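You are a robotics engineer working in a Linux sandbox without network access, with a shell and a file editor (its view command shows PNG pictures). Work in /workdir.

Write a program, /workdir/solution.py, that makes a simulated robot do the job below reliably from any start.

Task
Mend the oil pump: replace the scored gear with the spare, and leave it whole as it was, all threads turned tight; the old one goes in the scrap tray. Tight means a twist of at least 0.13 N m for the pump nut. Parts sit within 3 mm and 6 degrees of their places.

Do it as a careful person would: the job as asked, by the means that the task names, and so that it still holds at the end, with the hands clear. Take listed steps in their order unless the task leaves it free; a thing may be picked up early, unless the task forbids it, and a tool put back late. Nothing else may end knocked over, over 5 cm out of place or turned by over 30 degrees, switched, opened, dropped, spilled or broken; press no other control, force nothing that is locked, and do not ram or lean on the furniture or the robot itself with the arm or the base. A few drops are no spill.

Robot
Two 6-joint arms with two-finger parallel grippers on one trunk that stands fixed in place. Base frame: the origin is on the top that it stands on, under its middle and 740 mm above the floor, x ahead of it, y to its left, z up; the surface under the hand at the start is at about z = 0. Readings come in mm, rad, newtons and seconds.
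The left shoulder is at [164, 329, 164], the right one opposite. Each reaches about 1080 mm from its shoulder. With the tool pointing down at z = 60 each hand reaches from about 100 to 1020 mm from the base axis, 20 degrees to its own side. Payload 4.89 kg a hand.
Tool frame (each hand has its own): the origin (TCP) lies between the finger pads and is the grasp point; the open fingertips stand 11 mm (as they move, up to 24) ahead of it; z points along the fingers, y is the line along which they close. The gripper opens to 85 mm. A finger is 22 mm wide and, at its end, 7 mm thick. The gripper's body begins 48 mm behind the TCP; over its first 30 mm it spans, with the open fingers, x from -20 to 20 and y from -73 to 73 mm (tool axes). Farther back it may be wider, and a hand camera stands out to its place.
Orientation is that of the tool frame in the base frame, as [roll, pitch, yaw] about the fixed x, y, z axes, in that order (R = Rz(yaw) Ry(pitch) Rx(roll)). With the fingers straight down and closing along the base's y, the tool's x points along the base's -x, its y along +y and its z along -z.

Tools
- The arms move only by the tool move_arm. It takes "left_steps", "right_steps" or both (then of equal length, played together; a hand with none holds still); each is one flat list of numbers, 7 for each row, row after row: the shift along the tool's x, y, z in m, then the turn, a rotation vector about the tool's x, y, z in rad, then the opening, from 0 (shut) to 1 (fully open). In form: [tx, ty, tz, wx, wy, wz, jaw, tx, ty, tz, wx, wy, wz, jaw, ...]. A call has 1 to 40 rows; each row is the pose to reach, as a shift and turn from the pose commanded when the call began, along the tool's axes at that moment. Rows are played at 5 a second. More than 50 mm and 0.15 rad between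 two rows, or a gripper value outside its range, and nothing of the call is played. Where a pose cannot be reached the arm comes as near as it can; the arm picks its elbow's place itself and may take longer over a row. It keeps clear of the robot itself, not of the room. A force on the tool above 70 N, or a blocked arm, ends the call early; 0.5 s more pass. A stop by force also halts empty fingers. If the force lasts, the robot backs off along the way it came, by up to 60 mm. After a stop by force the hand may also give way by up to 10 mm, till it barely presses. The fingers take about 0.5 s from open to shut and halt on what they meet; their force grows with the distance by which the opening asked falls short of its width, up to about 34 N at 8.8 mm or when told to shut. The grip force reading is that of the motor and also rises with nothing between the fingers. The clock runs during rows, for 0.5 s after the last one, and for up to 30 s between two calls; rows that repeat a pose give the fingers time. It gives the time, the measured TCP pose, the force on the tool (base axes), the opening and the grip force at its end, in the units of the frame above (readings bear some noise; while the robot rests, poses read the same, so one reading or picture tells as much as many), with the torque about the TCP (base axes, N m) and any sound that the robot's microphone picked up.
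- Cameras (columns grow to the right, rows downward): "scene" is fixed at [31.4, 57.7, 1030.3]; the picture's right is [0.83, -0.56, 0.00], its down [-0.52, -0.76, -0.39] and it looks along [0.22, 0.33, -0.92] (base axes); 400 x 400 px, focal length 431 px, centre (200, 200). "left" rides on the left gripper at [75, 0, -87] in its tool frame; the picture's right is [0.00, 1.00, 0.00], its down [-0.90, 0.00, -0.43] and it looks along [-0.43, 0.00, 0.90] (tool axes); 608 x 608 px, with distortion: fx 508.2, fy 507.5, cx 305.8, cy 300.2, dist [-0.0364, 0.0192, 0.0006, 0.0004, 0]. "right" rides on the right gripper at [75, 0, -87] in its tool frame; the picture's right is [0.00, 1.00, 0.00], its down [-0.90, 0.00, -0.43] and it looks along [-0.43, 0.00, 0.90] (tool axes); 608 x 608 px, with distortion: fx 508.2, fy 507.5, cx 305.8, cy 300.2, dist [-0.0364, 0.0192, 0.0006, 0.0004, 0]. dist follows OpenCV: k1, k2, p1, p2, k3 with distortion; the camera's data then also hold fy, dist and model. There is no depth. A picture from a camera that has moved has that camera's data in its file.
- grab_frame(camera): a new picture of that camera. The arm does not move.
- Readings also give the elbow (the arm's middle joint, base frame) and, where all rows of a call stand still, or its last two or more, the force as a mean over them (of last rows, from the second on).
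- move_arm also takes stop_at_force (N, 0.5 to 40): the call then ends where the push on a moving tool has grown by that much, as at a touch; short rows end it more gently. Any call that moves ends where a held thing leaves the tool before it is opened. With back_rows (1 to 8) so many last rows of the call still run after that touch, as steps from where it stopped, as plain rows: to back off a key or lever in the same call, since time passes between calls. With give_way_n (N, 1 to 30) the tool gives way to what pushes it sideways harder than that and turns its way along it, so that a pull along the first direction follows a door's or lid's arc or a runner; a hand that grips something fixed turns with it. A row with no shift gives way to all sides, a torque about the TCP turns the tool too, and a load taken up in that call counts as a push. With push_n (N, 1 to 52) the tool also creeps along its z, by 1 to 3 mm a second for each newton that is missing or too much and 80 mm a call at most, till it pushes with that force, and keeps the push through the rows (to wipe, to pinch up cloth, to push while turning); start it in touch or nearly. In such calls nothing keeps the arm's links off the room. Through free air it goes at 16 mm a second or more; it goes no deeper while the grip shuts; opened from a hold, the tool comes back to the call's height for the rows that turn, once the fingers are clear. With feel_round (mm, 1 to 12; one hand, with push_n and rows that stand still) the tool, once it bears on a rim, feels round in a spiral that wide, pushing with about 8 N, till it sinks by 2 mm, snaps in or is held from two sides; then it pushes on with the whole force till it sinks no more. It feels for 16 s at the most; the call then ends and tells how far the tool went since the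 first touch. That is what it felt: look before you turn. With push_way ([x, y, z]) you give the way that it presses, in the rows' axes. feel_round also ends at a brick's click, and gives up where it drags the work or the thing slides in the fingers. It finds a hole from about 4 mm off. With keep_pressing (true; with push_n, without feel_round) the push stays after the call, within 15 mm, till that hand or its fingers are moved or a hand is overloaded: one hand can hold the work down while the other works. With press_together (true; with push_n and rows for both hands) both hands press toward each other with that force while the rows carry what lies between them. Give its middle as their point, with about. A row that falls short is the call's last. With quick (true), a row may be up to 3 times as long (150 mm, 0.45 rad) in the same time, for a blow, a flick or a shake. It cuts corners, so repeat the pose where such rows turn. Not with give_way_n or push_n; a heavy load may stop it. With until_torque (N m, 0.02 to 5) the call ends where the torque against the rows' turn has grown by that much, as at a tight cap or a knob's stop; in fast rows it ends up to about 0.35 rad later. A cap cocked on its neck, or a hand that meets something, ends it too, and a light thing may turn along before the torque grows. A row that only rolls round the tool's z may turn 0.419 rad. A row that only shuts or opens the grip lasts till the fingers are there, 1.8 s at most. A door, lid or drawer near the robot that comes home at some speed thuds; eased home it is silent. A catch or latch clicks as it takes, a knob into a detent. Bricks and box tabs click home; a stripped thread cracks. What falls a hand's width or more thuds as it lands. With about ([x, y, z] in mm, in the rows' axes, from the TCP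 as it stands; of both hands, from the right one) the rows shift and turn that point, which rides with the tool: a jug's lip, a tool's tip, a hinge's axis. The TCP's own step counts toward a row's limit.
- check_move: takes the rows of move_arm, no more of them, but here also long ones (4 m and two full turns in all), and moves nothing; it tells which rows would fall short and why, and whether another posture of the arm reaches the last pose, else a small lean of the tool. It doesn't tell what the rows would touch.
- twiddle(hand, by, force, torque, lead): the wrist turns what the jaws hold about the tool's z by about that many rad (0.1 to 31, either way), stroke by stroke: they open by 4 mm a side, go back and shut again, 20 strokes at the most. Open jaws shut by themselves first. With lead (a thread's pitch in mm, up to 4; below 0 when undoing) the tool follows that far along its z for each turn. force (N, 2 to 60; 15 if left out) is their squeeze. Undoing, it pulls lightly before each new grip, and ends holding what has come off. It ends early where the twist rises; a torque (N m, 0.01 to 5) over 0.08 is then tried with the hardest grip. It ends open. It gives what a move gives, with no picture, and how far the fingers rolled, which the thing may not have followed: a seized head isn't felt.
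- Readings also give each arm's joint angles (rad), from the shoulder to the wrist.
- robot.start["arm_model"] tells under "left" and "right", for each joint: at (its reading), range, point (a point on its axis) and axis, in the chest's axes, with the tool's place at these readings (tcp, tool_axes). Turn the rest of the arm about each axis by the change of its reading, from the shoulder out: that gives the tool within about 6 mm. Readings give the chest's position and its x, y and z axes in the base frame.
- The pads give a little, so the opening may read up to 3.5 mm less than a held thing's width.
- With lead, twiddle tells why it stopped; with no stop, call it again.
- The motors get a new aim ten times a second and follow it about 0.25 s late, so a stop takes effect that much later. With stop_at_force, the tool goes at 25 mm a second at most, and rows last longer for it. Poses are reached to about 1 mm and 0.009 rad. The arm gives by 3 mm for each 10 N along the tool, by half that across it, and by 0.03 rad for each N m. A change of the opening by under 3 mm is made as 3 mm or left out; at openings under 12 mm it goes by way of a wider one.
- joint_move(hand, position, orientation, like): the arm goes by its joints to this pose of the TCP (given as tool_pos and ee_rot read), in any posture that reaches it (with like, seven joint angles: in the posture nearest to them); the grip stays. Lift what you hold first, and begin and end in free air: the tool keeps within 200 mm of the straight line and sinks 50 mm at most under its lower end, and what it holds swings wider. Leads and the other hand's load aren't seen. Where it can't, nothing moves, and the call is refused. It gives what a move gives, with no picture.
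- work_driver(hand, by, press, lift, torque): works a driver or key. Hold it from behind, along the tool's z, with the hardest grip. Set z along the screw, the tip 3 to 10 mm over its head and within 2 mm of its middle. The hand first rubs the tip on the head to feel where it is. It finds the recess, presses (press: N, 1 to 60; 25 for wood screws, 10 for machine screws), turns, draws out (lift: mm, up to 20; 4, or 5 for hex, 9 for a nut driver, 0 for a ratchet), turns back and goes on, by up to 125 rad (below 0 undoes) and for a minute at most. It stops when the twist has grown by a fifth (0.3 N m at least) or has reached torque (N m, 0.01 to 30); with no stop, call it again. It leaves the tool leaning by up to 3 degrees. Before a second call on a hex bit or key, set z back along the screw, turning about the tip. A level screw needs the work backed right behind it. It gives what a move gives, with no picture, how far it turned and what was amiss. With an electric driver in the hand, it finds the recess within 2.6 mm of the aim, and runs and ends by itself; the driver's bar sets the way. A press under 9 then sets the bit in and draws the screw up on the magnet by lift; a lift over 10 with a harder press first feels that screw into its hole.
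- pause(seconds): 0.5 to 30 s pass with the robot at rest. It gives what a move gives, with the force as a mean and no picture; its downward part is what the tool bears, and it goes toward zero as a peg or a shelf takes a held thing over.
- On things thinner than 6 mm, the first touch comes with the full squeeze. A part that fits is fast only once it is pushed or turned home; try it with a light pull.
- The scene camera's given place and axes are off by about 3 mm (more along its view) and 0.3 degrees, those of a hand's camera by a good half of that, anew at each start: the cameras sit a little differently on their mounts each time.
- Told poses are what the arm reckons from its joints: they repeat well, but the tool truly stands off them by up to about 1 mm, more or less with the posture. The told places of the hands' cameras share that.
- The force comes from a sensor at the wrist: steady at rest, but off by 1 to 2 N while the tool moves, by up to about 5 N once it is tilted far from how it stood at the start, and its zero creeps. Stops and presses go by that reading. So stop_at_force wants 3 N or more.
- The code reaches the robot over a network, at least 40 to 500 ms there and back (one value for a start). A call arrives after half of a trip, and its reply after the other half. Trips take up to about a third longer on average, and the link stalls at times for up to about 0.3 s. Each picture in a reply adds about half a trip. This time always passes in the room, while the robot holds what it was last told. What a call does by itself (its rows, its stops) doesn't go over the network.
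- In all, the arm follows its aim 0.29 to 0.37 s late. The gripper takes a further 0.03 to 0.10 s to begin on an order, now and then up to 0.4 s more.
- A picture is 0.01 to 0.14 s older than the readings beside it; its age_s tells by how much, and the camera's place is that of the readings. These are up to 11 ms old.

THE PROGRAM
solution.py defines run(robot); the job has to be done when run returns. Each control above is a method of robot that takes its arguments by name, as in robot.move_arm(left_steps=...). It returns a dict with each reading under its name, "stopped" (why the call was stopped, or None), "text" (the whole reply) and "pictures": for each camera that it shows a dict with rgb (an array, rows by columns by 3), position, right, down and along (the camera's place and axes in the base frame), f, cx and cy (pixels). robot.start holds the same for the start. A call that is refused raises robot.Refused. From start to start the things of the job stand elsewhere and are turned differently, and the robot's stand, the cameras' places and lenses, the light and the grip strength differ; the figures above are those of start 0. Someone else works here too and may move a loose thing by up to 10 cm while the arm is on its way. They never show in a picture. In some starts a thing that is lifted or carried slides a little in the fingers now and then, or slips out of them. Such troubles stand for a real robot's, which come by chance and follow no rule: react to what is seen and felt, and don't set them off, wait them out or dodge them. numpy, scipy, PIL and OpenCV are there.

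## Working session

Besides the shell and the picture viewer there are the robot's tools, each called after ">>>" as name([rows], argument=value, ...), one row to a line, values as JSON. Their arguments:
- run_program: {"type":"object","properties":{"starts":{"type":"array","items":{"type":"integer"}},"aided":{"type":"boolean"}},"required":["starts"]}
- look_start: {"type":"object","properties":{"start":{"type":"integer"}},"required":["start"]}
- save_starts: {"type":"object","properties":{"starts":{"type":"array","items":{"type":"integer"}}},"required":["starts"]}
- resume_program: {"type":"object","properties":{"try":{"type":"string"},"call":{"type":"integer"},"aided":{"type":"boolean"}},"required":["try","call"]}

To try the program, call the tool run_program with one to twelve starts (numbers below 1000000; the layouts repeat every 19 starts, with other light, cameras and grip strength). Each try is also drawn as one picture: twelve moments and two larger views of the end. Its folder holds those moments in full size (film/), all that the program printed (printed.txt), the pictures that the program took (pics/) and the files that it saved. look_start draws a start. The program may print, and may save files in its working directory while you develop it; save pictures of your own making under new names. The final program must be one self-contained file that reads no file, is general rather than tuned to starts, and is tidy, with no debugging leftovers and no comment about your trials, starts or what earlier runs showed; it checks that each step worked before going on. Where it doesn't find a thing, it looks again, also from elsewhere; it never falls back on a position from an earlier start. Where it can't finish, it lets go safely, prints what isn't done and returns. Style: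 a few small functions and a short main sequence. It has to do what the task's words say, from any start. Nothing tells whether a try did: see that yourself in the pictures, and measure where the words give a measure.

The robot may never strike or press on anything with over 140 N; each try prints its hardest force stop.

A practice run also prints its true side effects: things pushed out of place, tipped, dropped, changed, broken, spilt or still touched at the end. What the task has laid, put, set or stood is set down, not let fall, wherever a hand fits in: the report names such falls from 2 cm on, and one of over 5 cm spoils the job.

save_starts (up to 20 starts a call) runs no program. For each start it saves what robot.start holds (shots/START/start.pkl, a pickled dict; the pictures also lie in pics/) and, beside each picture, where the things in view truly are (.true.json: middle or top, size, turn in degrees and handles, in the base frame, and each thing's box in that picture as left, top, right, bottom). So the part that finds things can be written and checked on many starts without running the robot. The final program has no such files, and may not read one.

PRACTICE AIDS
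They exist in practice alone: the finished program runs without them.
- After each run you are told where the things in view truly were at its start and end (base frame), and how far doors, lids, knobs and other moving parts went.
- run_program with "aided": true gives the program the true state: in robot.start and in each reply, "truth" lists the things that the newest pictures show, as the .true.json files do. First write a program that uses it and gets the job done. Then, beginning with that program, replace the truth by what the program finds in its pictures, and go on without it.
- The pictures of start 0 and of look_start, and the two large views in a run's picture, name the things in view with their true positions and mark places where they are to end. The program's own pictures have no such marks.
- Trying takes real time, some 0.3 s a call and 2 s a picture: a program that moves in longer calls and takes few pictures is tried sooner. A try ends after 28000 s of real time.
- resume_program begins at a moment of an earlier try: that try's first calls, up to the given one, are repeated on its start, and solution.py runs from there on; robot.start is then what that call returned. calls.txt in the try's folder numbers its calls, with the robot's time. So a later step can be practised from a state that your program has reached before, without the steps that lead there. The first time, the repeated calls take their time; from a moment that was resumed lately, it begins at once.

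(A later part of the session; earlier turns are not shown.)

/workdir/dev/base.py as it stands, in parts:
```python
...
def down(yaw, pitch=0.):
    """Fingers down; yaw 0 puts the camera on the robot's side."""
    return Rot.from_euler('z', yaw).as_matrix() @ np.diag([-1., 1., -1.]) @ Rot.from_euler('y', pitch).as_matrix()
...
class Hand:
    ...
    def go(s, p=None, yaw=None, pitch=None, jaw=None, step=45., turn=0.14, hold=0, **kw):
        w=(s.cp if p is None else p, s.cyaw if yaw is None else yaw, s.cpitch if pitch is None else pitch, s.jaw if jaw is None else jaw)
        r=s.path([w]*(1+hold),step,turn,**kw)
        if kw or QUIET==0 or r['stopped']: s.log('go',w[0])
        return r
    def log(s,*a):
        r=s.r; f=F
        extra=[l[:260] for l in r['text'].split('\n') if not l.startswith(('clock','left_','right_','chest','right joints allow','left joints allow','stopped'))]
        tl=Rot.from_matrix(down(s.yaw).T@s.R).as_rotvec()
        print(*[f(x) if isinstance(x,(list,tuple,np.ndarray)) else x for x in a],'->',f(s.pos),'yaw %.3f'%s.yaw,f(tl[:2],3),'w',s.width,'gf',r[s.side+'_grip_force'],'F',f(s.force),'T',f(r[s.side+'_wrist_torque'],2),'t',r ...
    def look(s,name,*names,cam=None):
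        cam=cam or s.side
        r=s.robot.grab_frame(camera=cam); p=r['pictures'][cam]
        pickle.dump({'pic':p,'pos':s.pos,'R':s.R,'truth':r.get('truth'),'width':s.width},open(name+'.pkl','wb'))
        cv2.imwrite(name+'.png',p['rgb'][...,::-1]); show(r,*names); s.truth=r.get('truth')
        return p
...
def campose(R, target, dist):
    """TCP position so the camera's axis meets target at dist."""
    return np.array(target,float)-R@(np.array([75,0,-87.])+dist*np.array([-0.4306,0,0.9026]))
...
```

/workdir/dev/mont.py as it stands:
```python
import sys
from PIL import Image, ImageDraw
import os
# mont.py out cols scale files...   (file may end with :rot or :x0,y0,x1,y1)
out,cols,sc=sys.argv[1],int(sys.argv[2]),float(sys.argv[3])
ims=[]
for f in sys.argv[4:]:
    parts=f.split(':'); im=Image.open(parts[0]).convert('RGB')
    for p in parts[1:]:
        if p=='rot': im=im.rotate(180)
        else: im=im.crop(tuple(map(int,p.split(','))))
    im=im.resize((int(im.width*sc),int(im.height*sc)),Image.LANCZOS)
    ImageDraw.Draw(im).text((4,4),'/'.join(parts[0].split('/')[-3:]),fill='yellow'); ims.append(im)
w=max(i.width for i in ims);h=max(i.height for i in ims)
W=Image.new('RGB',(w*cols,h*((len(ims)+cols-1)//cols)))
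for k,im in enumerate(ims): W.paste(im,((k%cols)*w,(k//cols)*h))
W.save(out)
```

```bash
cd /workdir; head -32 runs/006_start1/printed.txt | cut -c1-250
```

```text
go (350.3 114.6 173.5) -> (350.1 114.8 173.4) yaw 3.463 (-0.001 -0.002) w 0.0 gf 16.5 F (0.0 -0.2 -1.0) T (0.03 0.02 -0.03) t 246.4 STOP stopped in row 2 : the held thing left the tool; the commanded pose is now the measured on
go (220.0 40.0 170.0) -> (220.2 40.1 169.6) yaw -0.001 (-0.004 -0.003) w 0.0 gf 16.8 F (-0.5 -0.1 -0.6) T (0.02 -0.05 -0.01) t 252.1 
go (220.0 40.0 40.0) -> (219.9 40.0 40.3) yaw -0.001 (-0.002 -0.002) w 0.0 gf 16.8 F (0.0 -0.3 -0.5) T (0.07 0.00 0.01) t 253.4 
go (220.0 40.0 20.0) -> (220.4 40.5 23.8) yaw 0.002 (-0.004 -0.002) w 0.0 gf 16.4 F (-0.3 -0.1 0.3) T (0.02 -0.02 -0.01) t 256.1 STOP stopped in row 10 : the force on the tool changed by as much as was asked; the commanded p
go (220.4 40.5 23.8) -> (220.4 40.6 23.8) yaw 0.002 (0.005 -0.004) w 30.0 gf 0.1 F (0.1 -0.1 -0.8) T (0.02 0.02 -0.02) t 257.5 
go (220.0 40.0 160.0) -> (220.0 40.1 160.4) yaw 0.001 (0.004 -0.004) w 30.0 gf 0.0 F (-0.2 -0.1 0.0) T (0.01 -0.03 -0.02) t 259.0 
      T pump nut [350.0, -5.0, 90.0] [21.0, 21.0, 15.0] -90.0 0 [83.0, 98.0]
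go (350.0 -5.0 160.0) -> (349.9 -4.9 160.4) yaw -1.053 (-0.000 -0.009) w 26.9 gf 0.0 F (-0.2 0.2 -0.8) T (-0.05 -0.02 -0.02) t 261.5 
go (350.0 -5.0 111.5) -> (349.6 -5.0 111.7) yaw -1.051 (-0.000 -0.010) w 26.9 gf 0.0 F (-0.4 0.1 -0.1) T (-0.02 -0.05 -0.01) t 264.2 
go (350.0 -5.0 111.5) -> (349.8 -4.9 111.8) yaw -1.051 (-0.002 -0.010) w 16.8 gf 22.7 F (0.8 0.8 0.0) T (0.04 -0.10 -0.04) t 265.7 
go (350.0 -5.0 112.5) -> (350.2 -5.1 112.6) yaw 3.140 (-0.001 0.002) w 17.3 gf 22.3 F (2.8 0.6 -0.1) T (0.00 -0.03 -0.03) t 272.5 
go (350.0 -5.0 115.0) -> (350.2 -5.1 112.6) yaw 3.142 (-0.001 0.003) w 17.3 gf 22.8 F (3.9 1.7 -5.2) T (0.04 -0.14 -0.03) t 273.8 
go (350.0 -5.0 112.5) -> (349.5 -5.2 112.9) yaw 3.142 (0.001 -0.005) w 28.3 gf 0.1 F (0.1 0.0 -0.5) T (-0.02 0.02 -0.02) t 274.9 
go (350.0 -5.0 112.5) -> (349.3 -5.3 112.5) yaw -1.049 (0.002 -0.002) w 28.3 gf 0.0 F (-0.4 -0.3 -0.3) T (0.03 -0.04 -0.03) t 277.9 
      T pump nut [350.0, -5.0, 91.0] [21.0, 21.0, 15.0] 149.0 0 [84.0, 99.0]
go (350.0 -5.0 112.5) -> (349.8 -5.0 112.7) yaw -1.049 (0.001 -0.002) w 16.8 gf 23.0 F (2.2 1.1 -0.1) T (0.06 -0.02 0.00) t 279.6 
go (350.0 -5.0 113.5) -> (350.3 -5.3 113.8) yaw 3.138 (-0.002 0.000) w 16.8 gf 22.9 F (3.4 1.1 -0.3) T (-0.12 0.01 -0.03) t 282.5 
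go (350.0 -5.0 116.0) -> (350.3 -5.3 113.8) yaw 3.140 (-0.002 0.002) w 16.8 gf 22.3 F (4.4 1.9 -5.3) T (-0.07 -0.07 -0.01) t 283.8 
go (350.0 -5.0 113.5) -> (349.8 -5.3 113.8) yaw 3.140 (-0.002 0.002) w 28.3 gf 0.1 F (0.4 0.1 0.2) T (-0.02 0.06 -0.01) t 285.0 
go (350.0 -5.0 113.5) -> (349.9 -5.3 113.6) yaw -1.053 (0.000 -0.005) w 28.3 gf 0.1 F (-0.5 0.3 0.2) T (-0.06 -0.06 -0.04) t 288.0 
go (350.0 -5.0 113.5) -> (350.1 -5.1 113.6) yaw -1.046 (0.001 -0.005) w 16.8 gf 22.7 F (0.7 0.9 0.6) T (0.02 -0.13 -0.04) t 289.5 
go (350.0 -5.0 114.5) -> (350.3 -5.0 114.8) yaw 3.142 (-0.000 0.000) w 16.8 gf 22.4 F (0.0 0.2 0.1) T (-0.03 0.00 -0.05) t 292.4 
go (350.0 -5.0 117.0) -> (350.3 -5.1 114.8) yaw 3.142 (0.000 -0.000) w 16.8 gf 22.6 F (0.5 0.5 -6.0) T (0.00 -0.01 -0.03) t 293.8 
go (350.0 -5.0 114.5) -> (350.3 -5.0 114.9) yaw 3.142 (0.000 -0.000) w 28.3 gf 0.0 F (-0.6 -0.1 -0.5) T (0.02 -0.07 -0.03) t 294.9 
go (350.0 -5.0 114.5) -> (350.4 -4.9 114.7) yaw -1.048 (0.004 -0.002) w 28.3 gf 0.0 F (0.0 0.4 -0.2) T (-0.06 0.01 -0.03) t 297.9 
go (350.0 -5.0 114.5) -> (350.3 -5.0 114.7) yaw -1.048 (0.004 -0.002) w 16.8 gf 22.9 F (-0.2 0.3 0.2) T (-0.08 0.02 -0.02) t 299.4 
go (350.0 -5.0 115.5) -> (350.2 -5.3 115.9) yaw 3.139 (-0.001 0.002) w 16.8 gf 23.5 F (0.2 0.3 -0.1) T (-0.07 0.00 -0.05) t 302.3 
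go (350.0 -5.0 118.0) -> (350.2 -5.3 115.9) yaw 3.141 (-0.001 0.002) w 16.8 gf 23.0 F (0.6 0.7 -6.7) T (-0.04 0.00 -0.03) t 303.7 
go (350.0 -5.0 115.5) -> (350.2 -5.2 116.0) yaw 3.141 (-0.001 0.002) w 28.3 gf 0.1 F (-0.4 -0.3 -0.1) T (0.02 -0.05 -0.01) t 304.8 
go (350.0 -5.0 115.5) -> (349.3 -5.0 115.6) yaw -1.047 (0.004 -0.007) w 28.3 gf 0.0 F (-0.3 0.0 -0.2) T (0.00 -0.03 -0.03) t 307.8 
      T pump nut [350.0, -5.0, 94.0] [21.0, 21.0, 15.0] 150.0 0 [87.0, 102.0]
go (350.0 -5.0 115.5) -> (349.8 -4.7 115.9) yaw -1.050 (-0.000 -0.007) w 16.8 gf 22.9 F (2.1 0.7 -0.3) T (0.12 -0.06 -0.03) t 309.5 
```

```bash
cd /workdir; tail -2 runs/006_start1/calls.txt; cat > dev/e5.py <<'EOF'
def run(robot):
    h=Hand(robot,'right')
    P=np.array([350,55,0.])
    def put(x,y,z0,w):
        h.go([x,y,150],yaw=0,pitch=0,turn=0.3 if 0 else 0.14); h.log('over')
        h.go([x,y,z0+8]); h.go([x,y,z0-8],step=2,stop_at_force=4)
        h.go(jaw=w,hold=2); h.go([x,y,160])
    put(220,40,30,30); h.look('a','nut')
    N=P+[0,60,0]
    h.go(N+[0,0,170],yaw=np.radians(14)); h.look('loose'); h.go(N+[0,0,120.5],step=10,stop_at_force=5)
    h.go(jaw=0,hold=2); h.log('grip'); h.go(N+[0,0,150],step=10); h.log('lift')
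    put(220,-10,30,30); h.look('b','nut')
    R=down(0,0.445); h.go(campose(R,P+[0,0,83],170),pitch=0.445,jaw=85); h.look('plate_top','plate')
    h.go(P+[0,0,150],yaw=np.pi/2,pitch=0,jaw=75); h.look('p0')
    h.go(P+[0,0,92.5],step=10,stop_at_force=5); h.look('p1')
    h.go(jaw=0,hold=3); h.log('grip'); h.look('p2')
    for z in (96,100,105,110,120,150):
        h.go(P+[0,0,z],step=3 if z<125 else 15,hold=1); h.log('lift')
        if z in(100,110,120,150): h.look(f'p_{z}','plate','gear')
    h.go([200,-80,150]); h.go([140,-60,150]); h.go([140,-60,32]); h.go([140,-60,15],step=2,stop_at_force=4)
    h.go(jaw=75,hold=2); h.go([140,-60,160]); h.look('c','plate')
    h.go([300,55,200],yaw=0,jaw=85)
    h.go(campose(R,P+[0,0,71],150),pitch=0.445); h.look('open_top','gear','spare')
    h.go(campose(down(0),P+[0,0,71],160),pitch=0); h.look('open0')
    h.go(campose(down(np.pi/2),P+[0,0,71],160),yaw=np.pi/2); h.look('open1')
    print(h.truth)
EOF
cat dev/base.py dev/e5.py > solution.py
```

```text
119 364.8 s move_arm
120 364.9 s grab_frame
```

>>> resume_program(try="runs/006_start1", call=120, aided=true)

```text
start 1: the program ran to its end; ended at 429 s after 49 calls; force stops 0; side effects: none; picture: runs/007_start1/film.png
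truly, at the start (base frame, mm): spare middle [245.0, 124.0, 29.0], turned 112.0 degrees; pump end plate middle [350.0, 55.0, 81.0], turned -90.0 degrees; scrap tray top [390.0, 315.0, 4.0], turned -90.0 degrees; leaflet middle [603.0, 126.0, 133.0], turned -85.0 degrees; scrap tray middle [390.0, 315.0, 13.0], turned -90.0 degrees; leaflet middle [589.0, -375.0, 133.0], turned -90.0 degrees; starter motor middle [949.0, -111.0, 182.0], turned -100.0 degrees; outlet holder middle [255.0, -190.0, 40.0], turned -90.0 degrees
truly, at the end (base frame, mm): drive gear middle [350.0, 71.0, 52.0], turned -90.0 degrees; spare middle [245.0, 124.0, 29.0], turned 112.0 degrees; pump end plate middle [140.0, -60.0, 11.0], turned -90.0 degrees; pump nut middle [220.0, 41.0, 8.0], turned 89.0 degrees; pump nut middle [220.0, 40.0, 23.0], turned -30.0 degrees; scored gear middle [350.0, 39.0, 59.0], turned -72.0 degrees; scrap tray top [390.0, 315.0, 4.0], turned -90.0 degrees; gear block middle [260.0, 255.0, 12.0], turned -90.0 degrees; leaflet middle [603.0, 126.0, 133.0], turned -85.0 degrees; outlet holder middle [255.0, -190.0, 40.0], turned -90.0 degrees; scrap tray middle [390.0, 315.0, 13.0], turned -90.0 degrees; outlet holder middle [255.0, -265.0, 40.0], turned -90.0 degrees; outlet holder middle [255.0, -340.0, 40.0], turned -90.0 degrees
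e [350.0, 55.0, 139.0] [150.0, 56.0, 22.0] -90.0 0 [128.0, 149.0]
      T gear block [260.0, 255.0, 12.0] [60.0, 60.0, 24.0] -90.0 0 [0.0, 24.0]
go (140.0 -60.0 15.0) -> (139.8 -60.6 22.4) yaw 1.574 (-0.002 -0.005) w 55.9 gf 22.4 F (0.2 0.4 -2.8) T (-0.05 0.03 0.00) t 416.2 STOP stopped in row 8 : the force on the tool changed by as much as was asked; the commanded po
      T pump end plate [140.0, -60.0, 11.0] [150.0, 56.0, 22.0] -90.0 0 [0.0, 22.0]
      T drive gear [350.0, 71.0, 52.0] [39.0, 38.0, 72.0] -90.0 0 [16.0, 88.0]
      T spare [245.0, 124.0, 29.0] [39.0, 38.0, 58.0] 112.0 0 [0.0, 58.0]
      T scored gear [350.0, 39.0, 59.0] [39.0, 38.0, 58.0] -72.0 0 [30.0, 88.0]
      T gear block [260.0, 255.0, 12.0] [60.0, 60.0, 24.0] -90.0 0 [0.0, 24.0]
[{'name': 'drive gear', 'centre': [350.0, 71.0, 52.0], 'size': [39.0, 38.0, 72.0], 'yaw': -90.0, 'tilt': 0, 'foot_top_z': [16.0, 88.0]}, {'name': 'spare', 'centre': [245.0, 124.0, 29.0], 'size': [39.0, 38.0, 58.0], 'yaw': 112.0, 'tilt': 0, 'foot_top_z': [0.0, 58.0]}, {'name': 'pump end plate', 'centre': [140.0, -60.0, 11.0], 'size': [150.0, 56.0, 22.0], 'yaw': -90.0, 'tilt': 0, 'foot_top_z': [0.0, 22.0]}, {'name': 'pump nut', 'centre': [220.0, 41.0, 8.0], 'size': [21.0, 21.0, 15.0], 'yaw': 89.0, 'tilt': 0, 'foot_top_z': [0.0, 15.0]}, {'name': 'pump nut', 'centre': [220.0, 40.0, 23.0], 'size': [21.0, 21.0, 15.0], 'yaw': -30.0, 'tilt': 0, 'foot_top_z': [15.0, 30.0]}, {'name': 'scored gear', 'centre': [350.0, 39.0, 59.0], 'size': [39.0, 38.0, 58.0], 'yaw': -72.0, 'tilt': 0, 'foot_top_z': [30.0, 88.0]}, {'name': 'scrap tray', 'top': [390.0, 315.0, 4.0], 'size': [100.0, 100.0], 'yaw': -90.0}, {'name': 'gear block', 'centre': [260.0, 255.0, 12.0], 'size': [60.0, 60.0, 24.0], 'yaw': -90.0, 'tilt': 0, 'foot_top_z': [0.0, 24.0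]}, {'name': 'leaflet', 'centre': [603.0, 126.0, 133.0], 'size': [420.0, 193.0, 265.0], 'yaw': -85.0, 'tilt': 0, 'foot_top_z': [0.0, 265.0]}, {'name': 'outlet holder', 'centre': [255.0, -190.0, 40.0], 'size': [34.0, 34.0, 80.0], 'yaw': -90.0, 'tilt': 0, 'foot_top_z': [0.0, 80.0]}, {'name': 'scrap tray', 'centre': [390.0, 315.0, 13.0], 'size': [110.0, 110.0, 26.0], 'yaw': -90.0, 'tilt': 0, 'foot_top_z': [0.0, 26.0]}, {'name': 'outlet holder', 'centre': [255.0, -265.0, 40.0], 'size': [34.0, 34.0, 80.0], 'yaw': -90.0, 'tilt': 0, 'foot_top_z': [0.0, 80.0]}, {'name': 'outlet holder', 'centre': [255.0, -340.0, 40.0], 'size': [34.0, 34.0, 80.0], 'yaw': -90.0, 'tilt': 0, 'foot_top_z': [0.0, 80.0]}]
```

```bash
cd /workdir; d=$(ls -d runs/* | tail -1); head -40 $d/printed.txt | cut -c1-220; python3 dev/mont.py pics/m.png 3 1 $d/plate_top.png $d/p2.png $d/p_110.png $d/p_150.png $d/c.png $d/loose.png; python3 dev/mont.py pics/m2.png 3 2 $d/open_top.png:150,150,458,458 $d/open0.png:150,150,458,458 $d/open1.png:150,150,458,458
```

```text
over -> (219.7 39.7 149.7) yaw 0.001 (0.002 -0.000) w 16.8 gf 23.4 F (0.3 -0.1 0.2) T (0.02 0.05 -0.02) t 370.1 
go (220.0 40.0 22.0) -> (220.5 40.2 42.6) yaw 0.000 (-0.002 -0.001) w 16.8 gf 23.1 F (-0.5 0.1 0.5) T (0.02 -0.09 0.01) t 372.4 STOP stopped in row 2 : the force on the tool changed by as much as was asked; the commanded
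      T pump nut [220.0, 41.0, 8.0] [21.0, 21.0, 15.0] 89.0 0 [0.0, 15.0]
      T pump nut [220.0, 40.0, 23.0] [21.0, 21.0, 15.0] -30.0 0 [15.0, 30.0]
go (350.0 115.0 120.5) -> (350.0 114.8 120.6) yaw 0.243 (0.004 0.005) w 30.5 gf 0.1 F (0.1 0.3 -0.5) T (-0.05 0.02 0.00) t 379.6 
grip -> (350.0 114.9 120.8) yaw 0.241 (0.004 0.005) w 9.6 gf 22.8 F (-0.1 0.9 0.8) T (-0.17 -0.07 -0.05) t 381.2 
go (350.0 115.0 150.0) -> (349.9 114.7 149.8) yaw 0.243 (0.002 0.002) w 0.0 gf 17.0 F (0.1 0.2 -1.0) T (-0.03 0.02 -0.02) t 382.5 STOP stopped in row 3 : the held thing left the tool; the commanded pose is now the measur
lift -> (349.9 114.7 149.8) yaw 0.243 (0.002 0.002) w 0.0 gf 17.0 F (0.1 0.2 -1.0) T (-0.03 0.02 -0.02) t 382.5 STOP stopped in row 3 : the held thing left the tool; the commanded pose is now the measured on
over -> (220.2 -10.0 150.7) yaw -0.004 (0.002 -0.003) w 0.0 gf 16.5 F (0.0 -0.5 -0.2) T (0.07 0.04 -0.01) t 384.2 
go (220.0 -10.0 22.0) -> (219.8 -9.8 23.7) yaw -0.002 (0.006 0.000) w 0.0 gf 17.4 F (0.4 -0.2 0.7) T (0.01 0.07 0.00) t 388.0 STOP stopped in row 8 : the force on the tool changed by as much as was asked; the commanded p
      T pump nut [220.0, 41.0, 8.0] [21.0, 21.0, 15.0] 89.0 0 [0.0, 15.0]
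      T pump nut [220.0, 40.0, 23.0] [21.0, 21.0, 15.0] -30.0 0 [15.0, 30.0]
      T pump end plate [350.0, 55.0, 81.0] [150.0, 56.0, 22.0] -90.0 0 [71.0, 92.0]
go (350.0 55.0 92.5) -> (350.5 54.9 92.9) yaw 1.568 (-0.001 -0.002) w 74.9 gf 0.0 F (-0.3 0.0 0.2) T (0.01 -0.04 0.00) t 399.0 
grip -> (350.3 54.8 92.9) yaw 1.573 (0.001 -0.001) w 55.9 gf 22.7 F (-0.5 -0.5 0.1) T (-0.01 -0.01 -0.01) t 400.9 
lift -> (350.0 54.6 95.2) yaw 1.575 (-0.001 -0.002) w 55.9 gf 22.3 F (-0.3 -0.1 -2.6) T (0.02 -0.04 -0.01) t 402.3 
lift -> (349.8 54.6 100.2) yaw 1.575 (-0.001 -0.002) w 55.9 gf 22.5 F (-0.1 0.6 -2.1) T (-0.09 0.00 -0.01) t 403.7 
      T pump end plate [350.0, 55.0, 88.0] [150.0, 56.0, 22.0] -90.0 0 [78.0, 99.0]
      T gear block [260.0, 255.0, 12.0] [60.0, 60.0, 24.0] -90.0 0 [0.0, 24.0]
lift -> (350.0 54.5 105.5) yaw 1.575 (-0.001 -0.002) w 55.9 gf 22.8 F (-0.1 -0.1 -2.7) T (0.01 -0.01 -0.03) t 405.1 
lift -> (350.0 54.5 110.9) yaw 1.575 (-0.001 -0.002) w 55.9 gf 23.4 F (0.0 -0.3 -3.7) T (0.05 0.02 -0.03) t 406.5 
      T pump end plate [350.0, 55.0, 99.0] [150.0, 56.0, 22.0] -90.0 0 [88.0, 110.0]
      T gear block [260.0, 255.0, 12.0] [60.0, 60.0, 24.0] -90.0 0 [0.0, 24.0]
lift -> (349.8 54.6 119.9) yaw 1.575 (-0.001 -0.002) w 55.9 gf 22.3 F (-0.4 -0.2 -3.6) T (0.03 -0.05 -0.03) t 408.3 
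      T pump end plate [350.0, 55.0, 108.0] [150.0, 56.0, 22.0] -90.0 0 [98.0, 119.0]
      T gear block [260.0, 255.0, 12.0] [60.0, 60.0, 24.0] -90.0 0 [0.0, 24.0]
lift -> (349.7 54.4 150.0) yaw 1.575 (-0.001 -0.002) w 55.9 gf 22.4 F (0.0 -0.2 -3.4) T (0.02 0.01 -0.02) t 409.8 
      T pump end plate [350.0, 55.0, 139.0] [150.0, 56.0, 22.0] -90.0 0 [128.0, 149.0]
      T gear block [260.0, 255.0, 12.0] [60.0, 60.0, 24.0] -90.0 0 [0.0, 24.0]
go (140.0 -60.0 15.0) -> (139.8 -60.6 22.4) yaw 1.574 (-0.002 -0.005) w 55.9 gf 22.4 F (0.2 0.4 -2.8) T (-0.05 0.03 0.00) t 416.2 STOP stopped in row 8 : the force on the tool changed by as much as was asked; the command
      T pump end plate [140.0, -60.0, 11.0] [150.0, 56.0, 22.0] -90.0 0 [0.0, 22.0]
      T drive gear [350.0, 71.0, 52.0] [39.0, 38.0, 72.0] -90.0 0 [16.0, 88.0]
      T spare [245.0, 124.0, 29.0] [39.0, 38.0, 58.0] 112.0 0 [0.0, 58.0]
      T scored gear [350.0, 39.0, 59.0] [39.0, 38.0, 58.0] -72.0 0 [30.0, 88.0]
      T gear block [260.0, 255.0, 12.0] [60.0, 60.0, 24.0] -90.0 0 [0.0, 24.0]
[{'name': 'drive gear', 'centre': [350.0, 71.0, 52.0], 'size': [39.0, 38.0, 72.0], 'yaw': -90.0, 'tilt': 0, 'foot_top_z': [16.0, 88.0]}, {'name': 'spare', 'centre': [245.0, 124.0, 29.0], 'size': [39.0, 38.0, 58.0], 'yaw'
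```

View /workdir/pics/m.png

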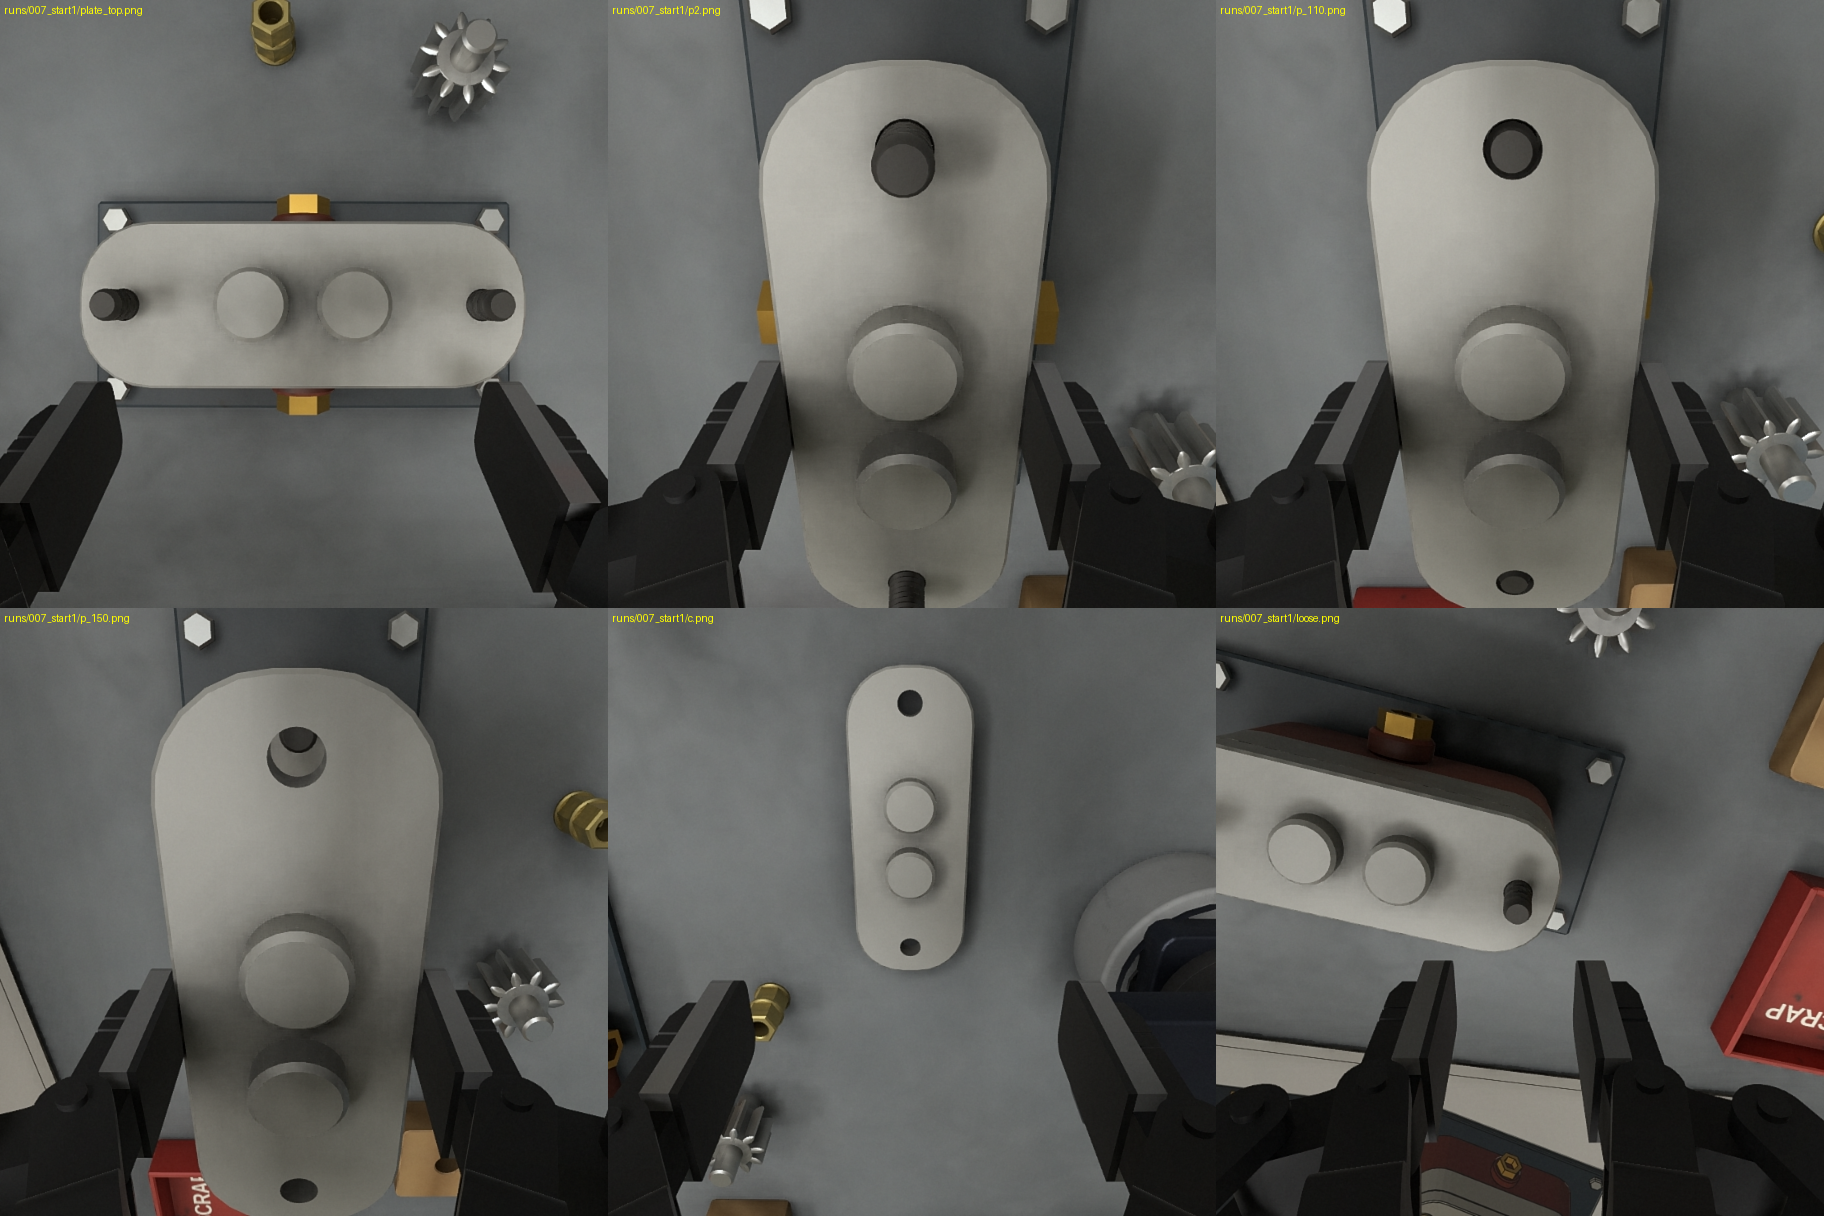

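View /workdir/pics/m2.png

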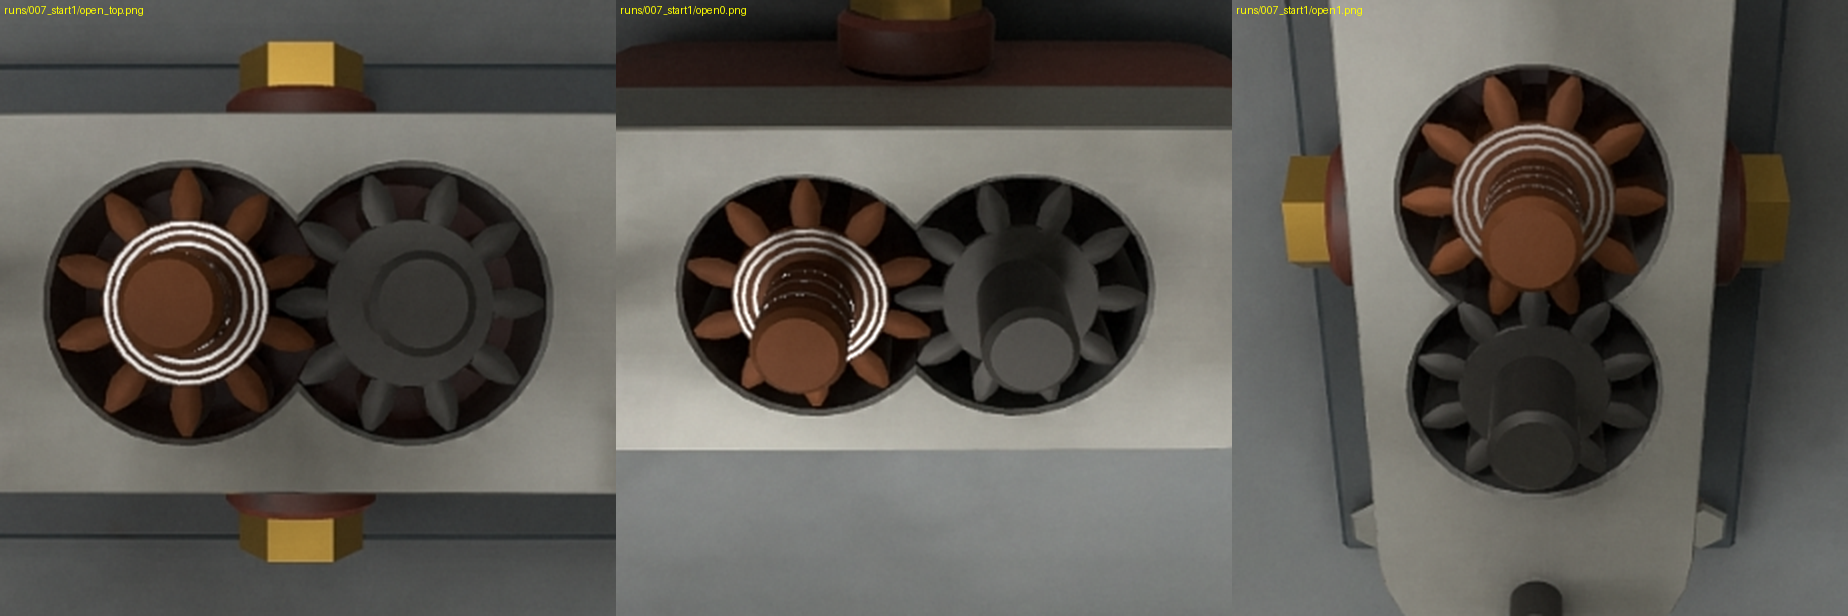

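```bash
cd /workdir; tail -1 runs/007_start1/calls.txt; cat > dev/e6.py <<'EOF'
def run(robot):
    h=Hand(robot,'right')
    P=np.array([350,55,0.]); G=P+[0,-16,0]
    h.go(G+[0,0,150],yaw=np.pi/2,pitch=0,jaw=28); h.go(G+[0,0,98],step=10,stop_at_force=5); h.look('g0')
    h.go(jaw=0,hold=3); h.log('grip'); h.look('g1')
    h.go(G+[0,0,160],step=8); h.log('lift'); h.look('g2','scored','drive')
    h.go([390,315,160]); h.go([390,315,80]); h.go([390,315,60],step=2,stop_at_force=3); h.look('g3','scored')
    h.go(jaw=28,hold=2); h.go([390,315,160]); h.look('g4','scored')
    R=down(0,0.445);h.go([330,100,180],yaw=0); h.go(campose(R,P+[0,0,71],150),pitch=0.445); h.look('empty')
    S=np.array([245,124,0.]); 
    h.go(S+[0,0,160],pitch=0,yaw=np.pi/2+np.radians(4),jaw=40); h.look('s0')
    h.go(S+[0,0,68],step=10,stop_at_force=5); h.look('s1')
    h.go(jaw=0,hold=3); h.log('grip'); h.look('s2','spare')
    h.go(S+[0,0,160],step=15); h.log('lift'); h.look('s3','spare')
    h.go(G+[0,0,150],yaw=np.pi/2); h.look('s4','spare')
    h.go(G+[0,0,130],step=5,stop_at_force=4); h.look('s5','spare')
    h.go(G+[0,0,93],step=2,stop_at_force=5); h.look('s6','spare','drive')
    h.go(jaw=28,hold=2); h.go(G+[0,0,160]); h.look('s7','spare','drive')
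    Q=np.array([140,-60,0.])
    h.go(Q+[0,0,160],jaw=75); h.go(Q+[0,0,21.5],step=15,stop_at_force=5); h.go(jaw=0,hold=3); h.log('grip')
    h.go(Q+[0,0,140],step=20); h.go(P+[0,0,140]); h.look('p0','plate'); h.go(P+[0,0,124],step=10);h.look('p1','plate')
    h.go(P+[0,0,88],step=2,stop_at_force=6); h.look('p2','plate')
    h.go(jaw=75,hold=2); h.go(P+[0,0,160]); h.look('p3','plate','nut')
    N=P+[0,60,0]
    h.go([220,40,160],yaw=0,jaw=40); h.go([220,40,44],step=15,stop_at_force=5); h.go(jaw=0,hold=3); h.log('grip')
    h.go([220,40,140]); h.go(N+[0,0,140],yaw=np.pi); h.look('n0','nut')
    h.go(N+[0,0,130]); h.go(N+[0,0,110],step=1.5,stop_at_force=4); h.look('n1','nut')
EOF
cat dev/base.py dev/e6.py > solution.py
```

```text
169 428.9 s grab_frame
```

>>> resume_program(try="runs/007_start1", call=169, aided=true)

```text
start 1: the program ran to its end; ended at 513 s after 56 calls; force stops 0; side effects: none; picture: runs/008_start1/film.png
truly, at the start (base frame, mm): spare middle [245.0, 124.0, 29.0], turned 112.0 degrees; pump end plate middle [350.0, 55.0, 81.0], turned -90.0 degrees; scrap tray top [390.0, 315.0, 4.0], turned -90.0 degrees; leaflet middle [603.0, 126.0, 133.0], turned -85.0 degrees; scrap tray middle [390.0, 315.0, 13.0], turned -90.0 degrees; leaflet middle [589.0, -375.0, 133.0], turned -90.0 degrees; starter motor middle [949.0, -111.0, 182.0], turned -100.0 degrees; outlet holder middle [255.0, -190.0, 40.0], turned -90.0 degrees
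truly, at the end (base frame, mm): pump end plate middle [350.0, 56.0, 81.0], turned -90.0 degrees; pump nut middle [220.0, 41.0, 8.0], turned 89.0 degrees; pump nut middle [262.0, 60.0, 8.0], turned 29.0 degrees; scored gear middle [390.0, 315.0, 33.0], turned -72.0 degrees; scrap tray top [390.0, 315.0, 4.0], turned -90.0 degrees; gear block middle [260.0, 255.0, 12.0], turned -90.0 degrees; scrap tray middle [390.0, 315.0, 13.0], turned -90.0 degrees; leaflet middle [603.0, 126.0, 133.0], turned -85.0 degrees; outlet holder middle [255.0, -190.0, 40.0], turned -90.0 degrees; outlet holder middle [255.0, -265.0, 40.0], turned -90.0 degrees
.0]
go (350.0 39.0 93.0) -> (350.2 38.8 98.2) yaw 1.569 (-0.002 0.002) w 13.9 gf 22.7 F (-0.1 0.1 -1.5) T (0.00 -0.01 -0.01) t 470.6 STOP stopped in row 19 : the force on the tool changed by as much as was asked; the commanded p
      T drive gear [350.0, 71.0, 52.0] [39.0, 38.0, 72.0] -90.0 0 [16.0, 88.0]
      T spare [350.0, 39.0, 59.0] [39.0, 38.0, 58.0] 108.0 0 [30.0, 89.0]
      T drive gear [350.0, 71.0, 52.0] [39.0, 38.0, 72.0] -90.0 0 [16.0, 88.0]
      T spare [350.0, 39.0, 59.0] [39.0, 38.0, 58.0] 107.0 0 [30.0, 88.0]
go (140.0 -60.0 21.5) -> (140.7 -61.0 21.7) yaw 1.569 (-0.002 0.004) w 75.6 gf 0.1 F (0.2 -0.2 -0.8) T (0.02 0.04 -0.01) t 481.5 
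grip -> (140.5 -61.2 21.5) yaw 1.568 (-0.004 0.003) w 55.9 gf 22.6 F (-0.1 -0.2 -0.6) T (0.07 0.04 0.01) t 483.2 
      T pump end plate [350.0, 55.0, 130.0] [150.0, 56.0, 22.0] -90.0 0 [118.0, 141.0]
      T pump end plate [350.0, 55.0, 113.0] [150.0, 56.0, 22.0] -90.0 0 [102.0, 124.0]
go (350.0 55.0 88.0) -> (350.1 54.7 92.2) yaw 1.569 (-0.002 -0.002) w 55.9 gf 22.9 F (0.0 0.1 -2.3) T (-0.01 -0.01 -0.02) t 492.9 STOP stopped in row 18 : the force on the tool changed by as much as was asked; the commanded p
      T pump end plate [350.0, 56.0, 81.0] [150.0, 56.0, 22.0] -90.0 0 [71.0, 92.0]
      T pump end plate [350.0, 56.0, 81.0] [150.0, 56.0, 22.0] -90.0 0 [71.0, 92.0]
      T pump nut [220.0, 41.0, 8.0] [21.0, 21.0, 15.0] 89.0 0 [0.0, 15.0]
      T pump nut [220.0, 40.0, 23.0] [21.0, 21.0, 15.0] -30.0 0 [15.0, 30.0]
go (220.0 40.0 44.0) -> (220.4 39.8 43.5) yaw 0.004 (0.004 -0.003) w 40.1 gf 0.0 F (-0.1 0.0 -0.2) T (0.00 -0.01 0.01) t 504.1 
grip -> (220.4 39.7 43.5) yaw 0.004 (0.004 -0.003) w 16.8 gf 22.7 F (-0.2 0.1 0.0) T (-0.03 -0.03 0.01) t 505.9 
go (350.0 115.0 140.0) -> (273.0 70.4 139.4) yaw 1.290 (0.002 0.005) w 0.0 gf 18.8 F (-0.2 0.4 -0.5) T (-0.06 -0.04 -0.01) t 509.8 STOP stopped in row 10 : the held thing left the tool; the commanded pose is now the measured o heard: thud
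      T pump nut [220.0, 41.0, 8.0] [21.0, 21.0, 15.0] 89.0 0 [0.0, 15.0]
      T pump nut [262.0, 60.0, 8.0] [21.0, 21.0, 15.0] 29.0 0 [0.0, 15.0]
go (350.0 115.0 110.0) -> (350.0 114.9 124.2) yaw 1.290 (0.002 0.003) w 0.0 gf 18.8 F (0.0 -0.3 0.7) T (0.04 -0.01 -0.01) t 512.9 STOP stopped in row 6 : the force on the tool changed by as much as was asked; the commanded po
      T pump nut [220.0, 41.0, 8.0] [21.0, 21.0, 15.0] 89.0 0 [0.0, 15.0]
      T pump nut [262.0, 60.0, 8.0] [21.0, 21.0, 15.0] 29.0 0 [0.0, 15.0]
```

```bash
cd /workdir; d=$(ls -d runs/* | tail -1); head -22 $d/printed.txt | cut -c1-220; python3 dev/mont.py pics/m.png 4 0.8 $d/g1.png $d/g2.png $d/g4.png $d/empty.png $d/s1.png $d/s3.png $d/s5.png $d/s7.png $d/p1.png $d/p3.png $d/n0.png $d/n1.png
```

```text
go (350.0 39.0 98.0) -> (349.7 39.2 97.9) yaw 1.570 (0.002 -0.002) w 28.3 gf 0.0 F (0.4 0.4 -0.6) T (-0.05 0.07 -0.01) t 433.4 
grip -> (349.7 39.2 97.9) yaw 1.570 (0.002 -0.002) w 13.9 gf 23.0 F (0.3 0.6 -0.6) T (-0.07 0.01 -0.01) t 435.3 
lift -> (349.1 38.6 160.2) yaw 1.570 (0.002 0.000) w 13.9 gf 22.9 F (0.2 -0.1 -2.0) T (0.02 0.02 -0.03) t 437.7 
      T scored gear [349.0, 38.0, 121.0] [39.0, 38.0, 58.0] -72.0 0 [92.0, 150.0]
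go (390.0 315.0 60.0) -> (389.7 315.3 72.0) yaw 1.570 (0.002 0.000) w 13.9 gf 22.9 F (0.2 0.0 -1.9) T (0.02 0.03 -0.02) t 443.0 STOP stopped in row 6 : the force on the tool changed by as much as was asked; the commanded
      T scored gear [390.0, 315.0, 33.0] [39.0, 38.0, 58.0] -72.0 0 [4.0, 62.0]
      T scored gear [390.0, 315.0, 33.0] [39.0, 38.0, 58.0] -72.0 0 [4.0, 62.0]
go (245.0 124.0 68.0) -> (245.3 123.3 68.1) yaw 1.644 (0.001 0.004) w 40.3 gf 0.0 F (0.4 0.0 0.1) T (0.01 0.07 -0.01) t 458.4 
grip -> (245.3 123.3 68.2) yaw 1.644 (0.001 0.004) w 13.9 gf 23.1 F (0.0 0.4 0.0) T (-0.04 0.02 -0.01) t 460.5 
      T spare [245.0, 124.0, 29.0] [39.0, 38.0, 58.0] 112.0 0 [0.0, 58.0]
lift -> (245.6 123.6 159.8) yaw 1.644 (0.001 0.004) w 13.9 gf 23.2 F (-0.1 -0.7 -2.4) T (0.11 -0.01 -0.03) t 462.8 
      T spare [245.0, 124.0, 121.0] [39.0, 38.0, 58.0] 112.0 0 [92.0, 150.0]
      T spare [350.0, 39.0, 111.0] [39.0, 38.0, 58.0] 108.0 0 [82.0, 140.0]
go (350.0 39.0 130.0) -> (350.2 38.8 129.7) yaw 1.569 (-0.002 0.002) w 13.9 gf 22.8 F (-0.1 0.2 -2.1) T (-0.02 0.00 -0.01) t 466.1 
      T spare [350.0, 39.0, 91.0] [39.0, 38.0, 58.0] 108.0 0 [61.0, 120.0]
go (350.0 39.0 93.0) -> (350.2 38.8 98.2) yaw 1.569 (-0.002 0.002) w 13.9 gf 22.7 F (-0.1 0.1 -1.5) T (0.00 -0.01 -0.01) t 470.6 STOP stopped in row 19 : the force on the tool changed by as much as was asked; the command
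      T drive gear [350.0, 71.0, 52.0] [39.0, 38.0, 72.0] -90.0 0 [16.0, 88.0]
      T spare [350.0, 39.0, 59.0] [39.0, 38.0, 58.0] 108.0 0 [30.0, 89.0]
      T drive gear [350.0, 71.0, 52.0] [39.0, 38.0, 72.0] -90.0 0 [16.0, 88.0]
      T spare [350.0, 39.0, 59.0] [39.0, 38.0, 58.0] 107.0 0 [30.0, 88.0]
go (140.0 -60.0 21.5) -> (140.7 -61.0 21.7) yaw 1.569 (-0.002 0.004) w 75.6 gf 0.1 F (0.2 -0.2 -0.8) T (0.02 0.04 -0.01) t 481.5 
grip -> (140.5 -61.2 21.5) yaw 1.568 (-0.004 0.003) w 55.9 gf 22.6 F (-0.1 -0.2 -0.6) T (0.07 0.04 0.01) t 483.2 
```

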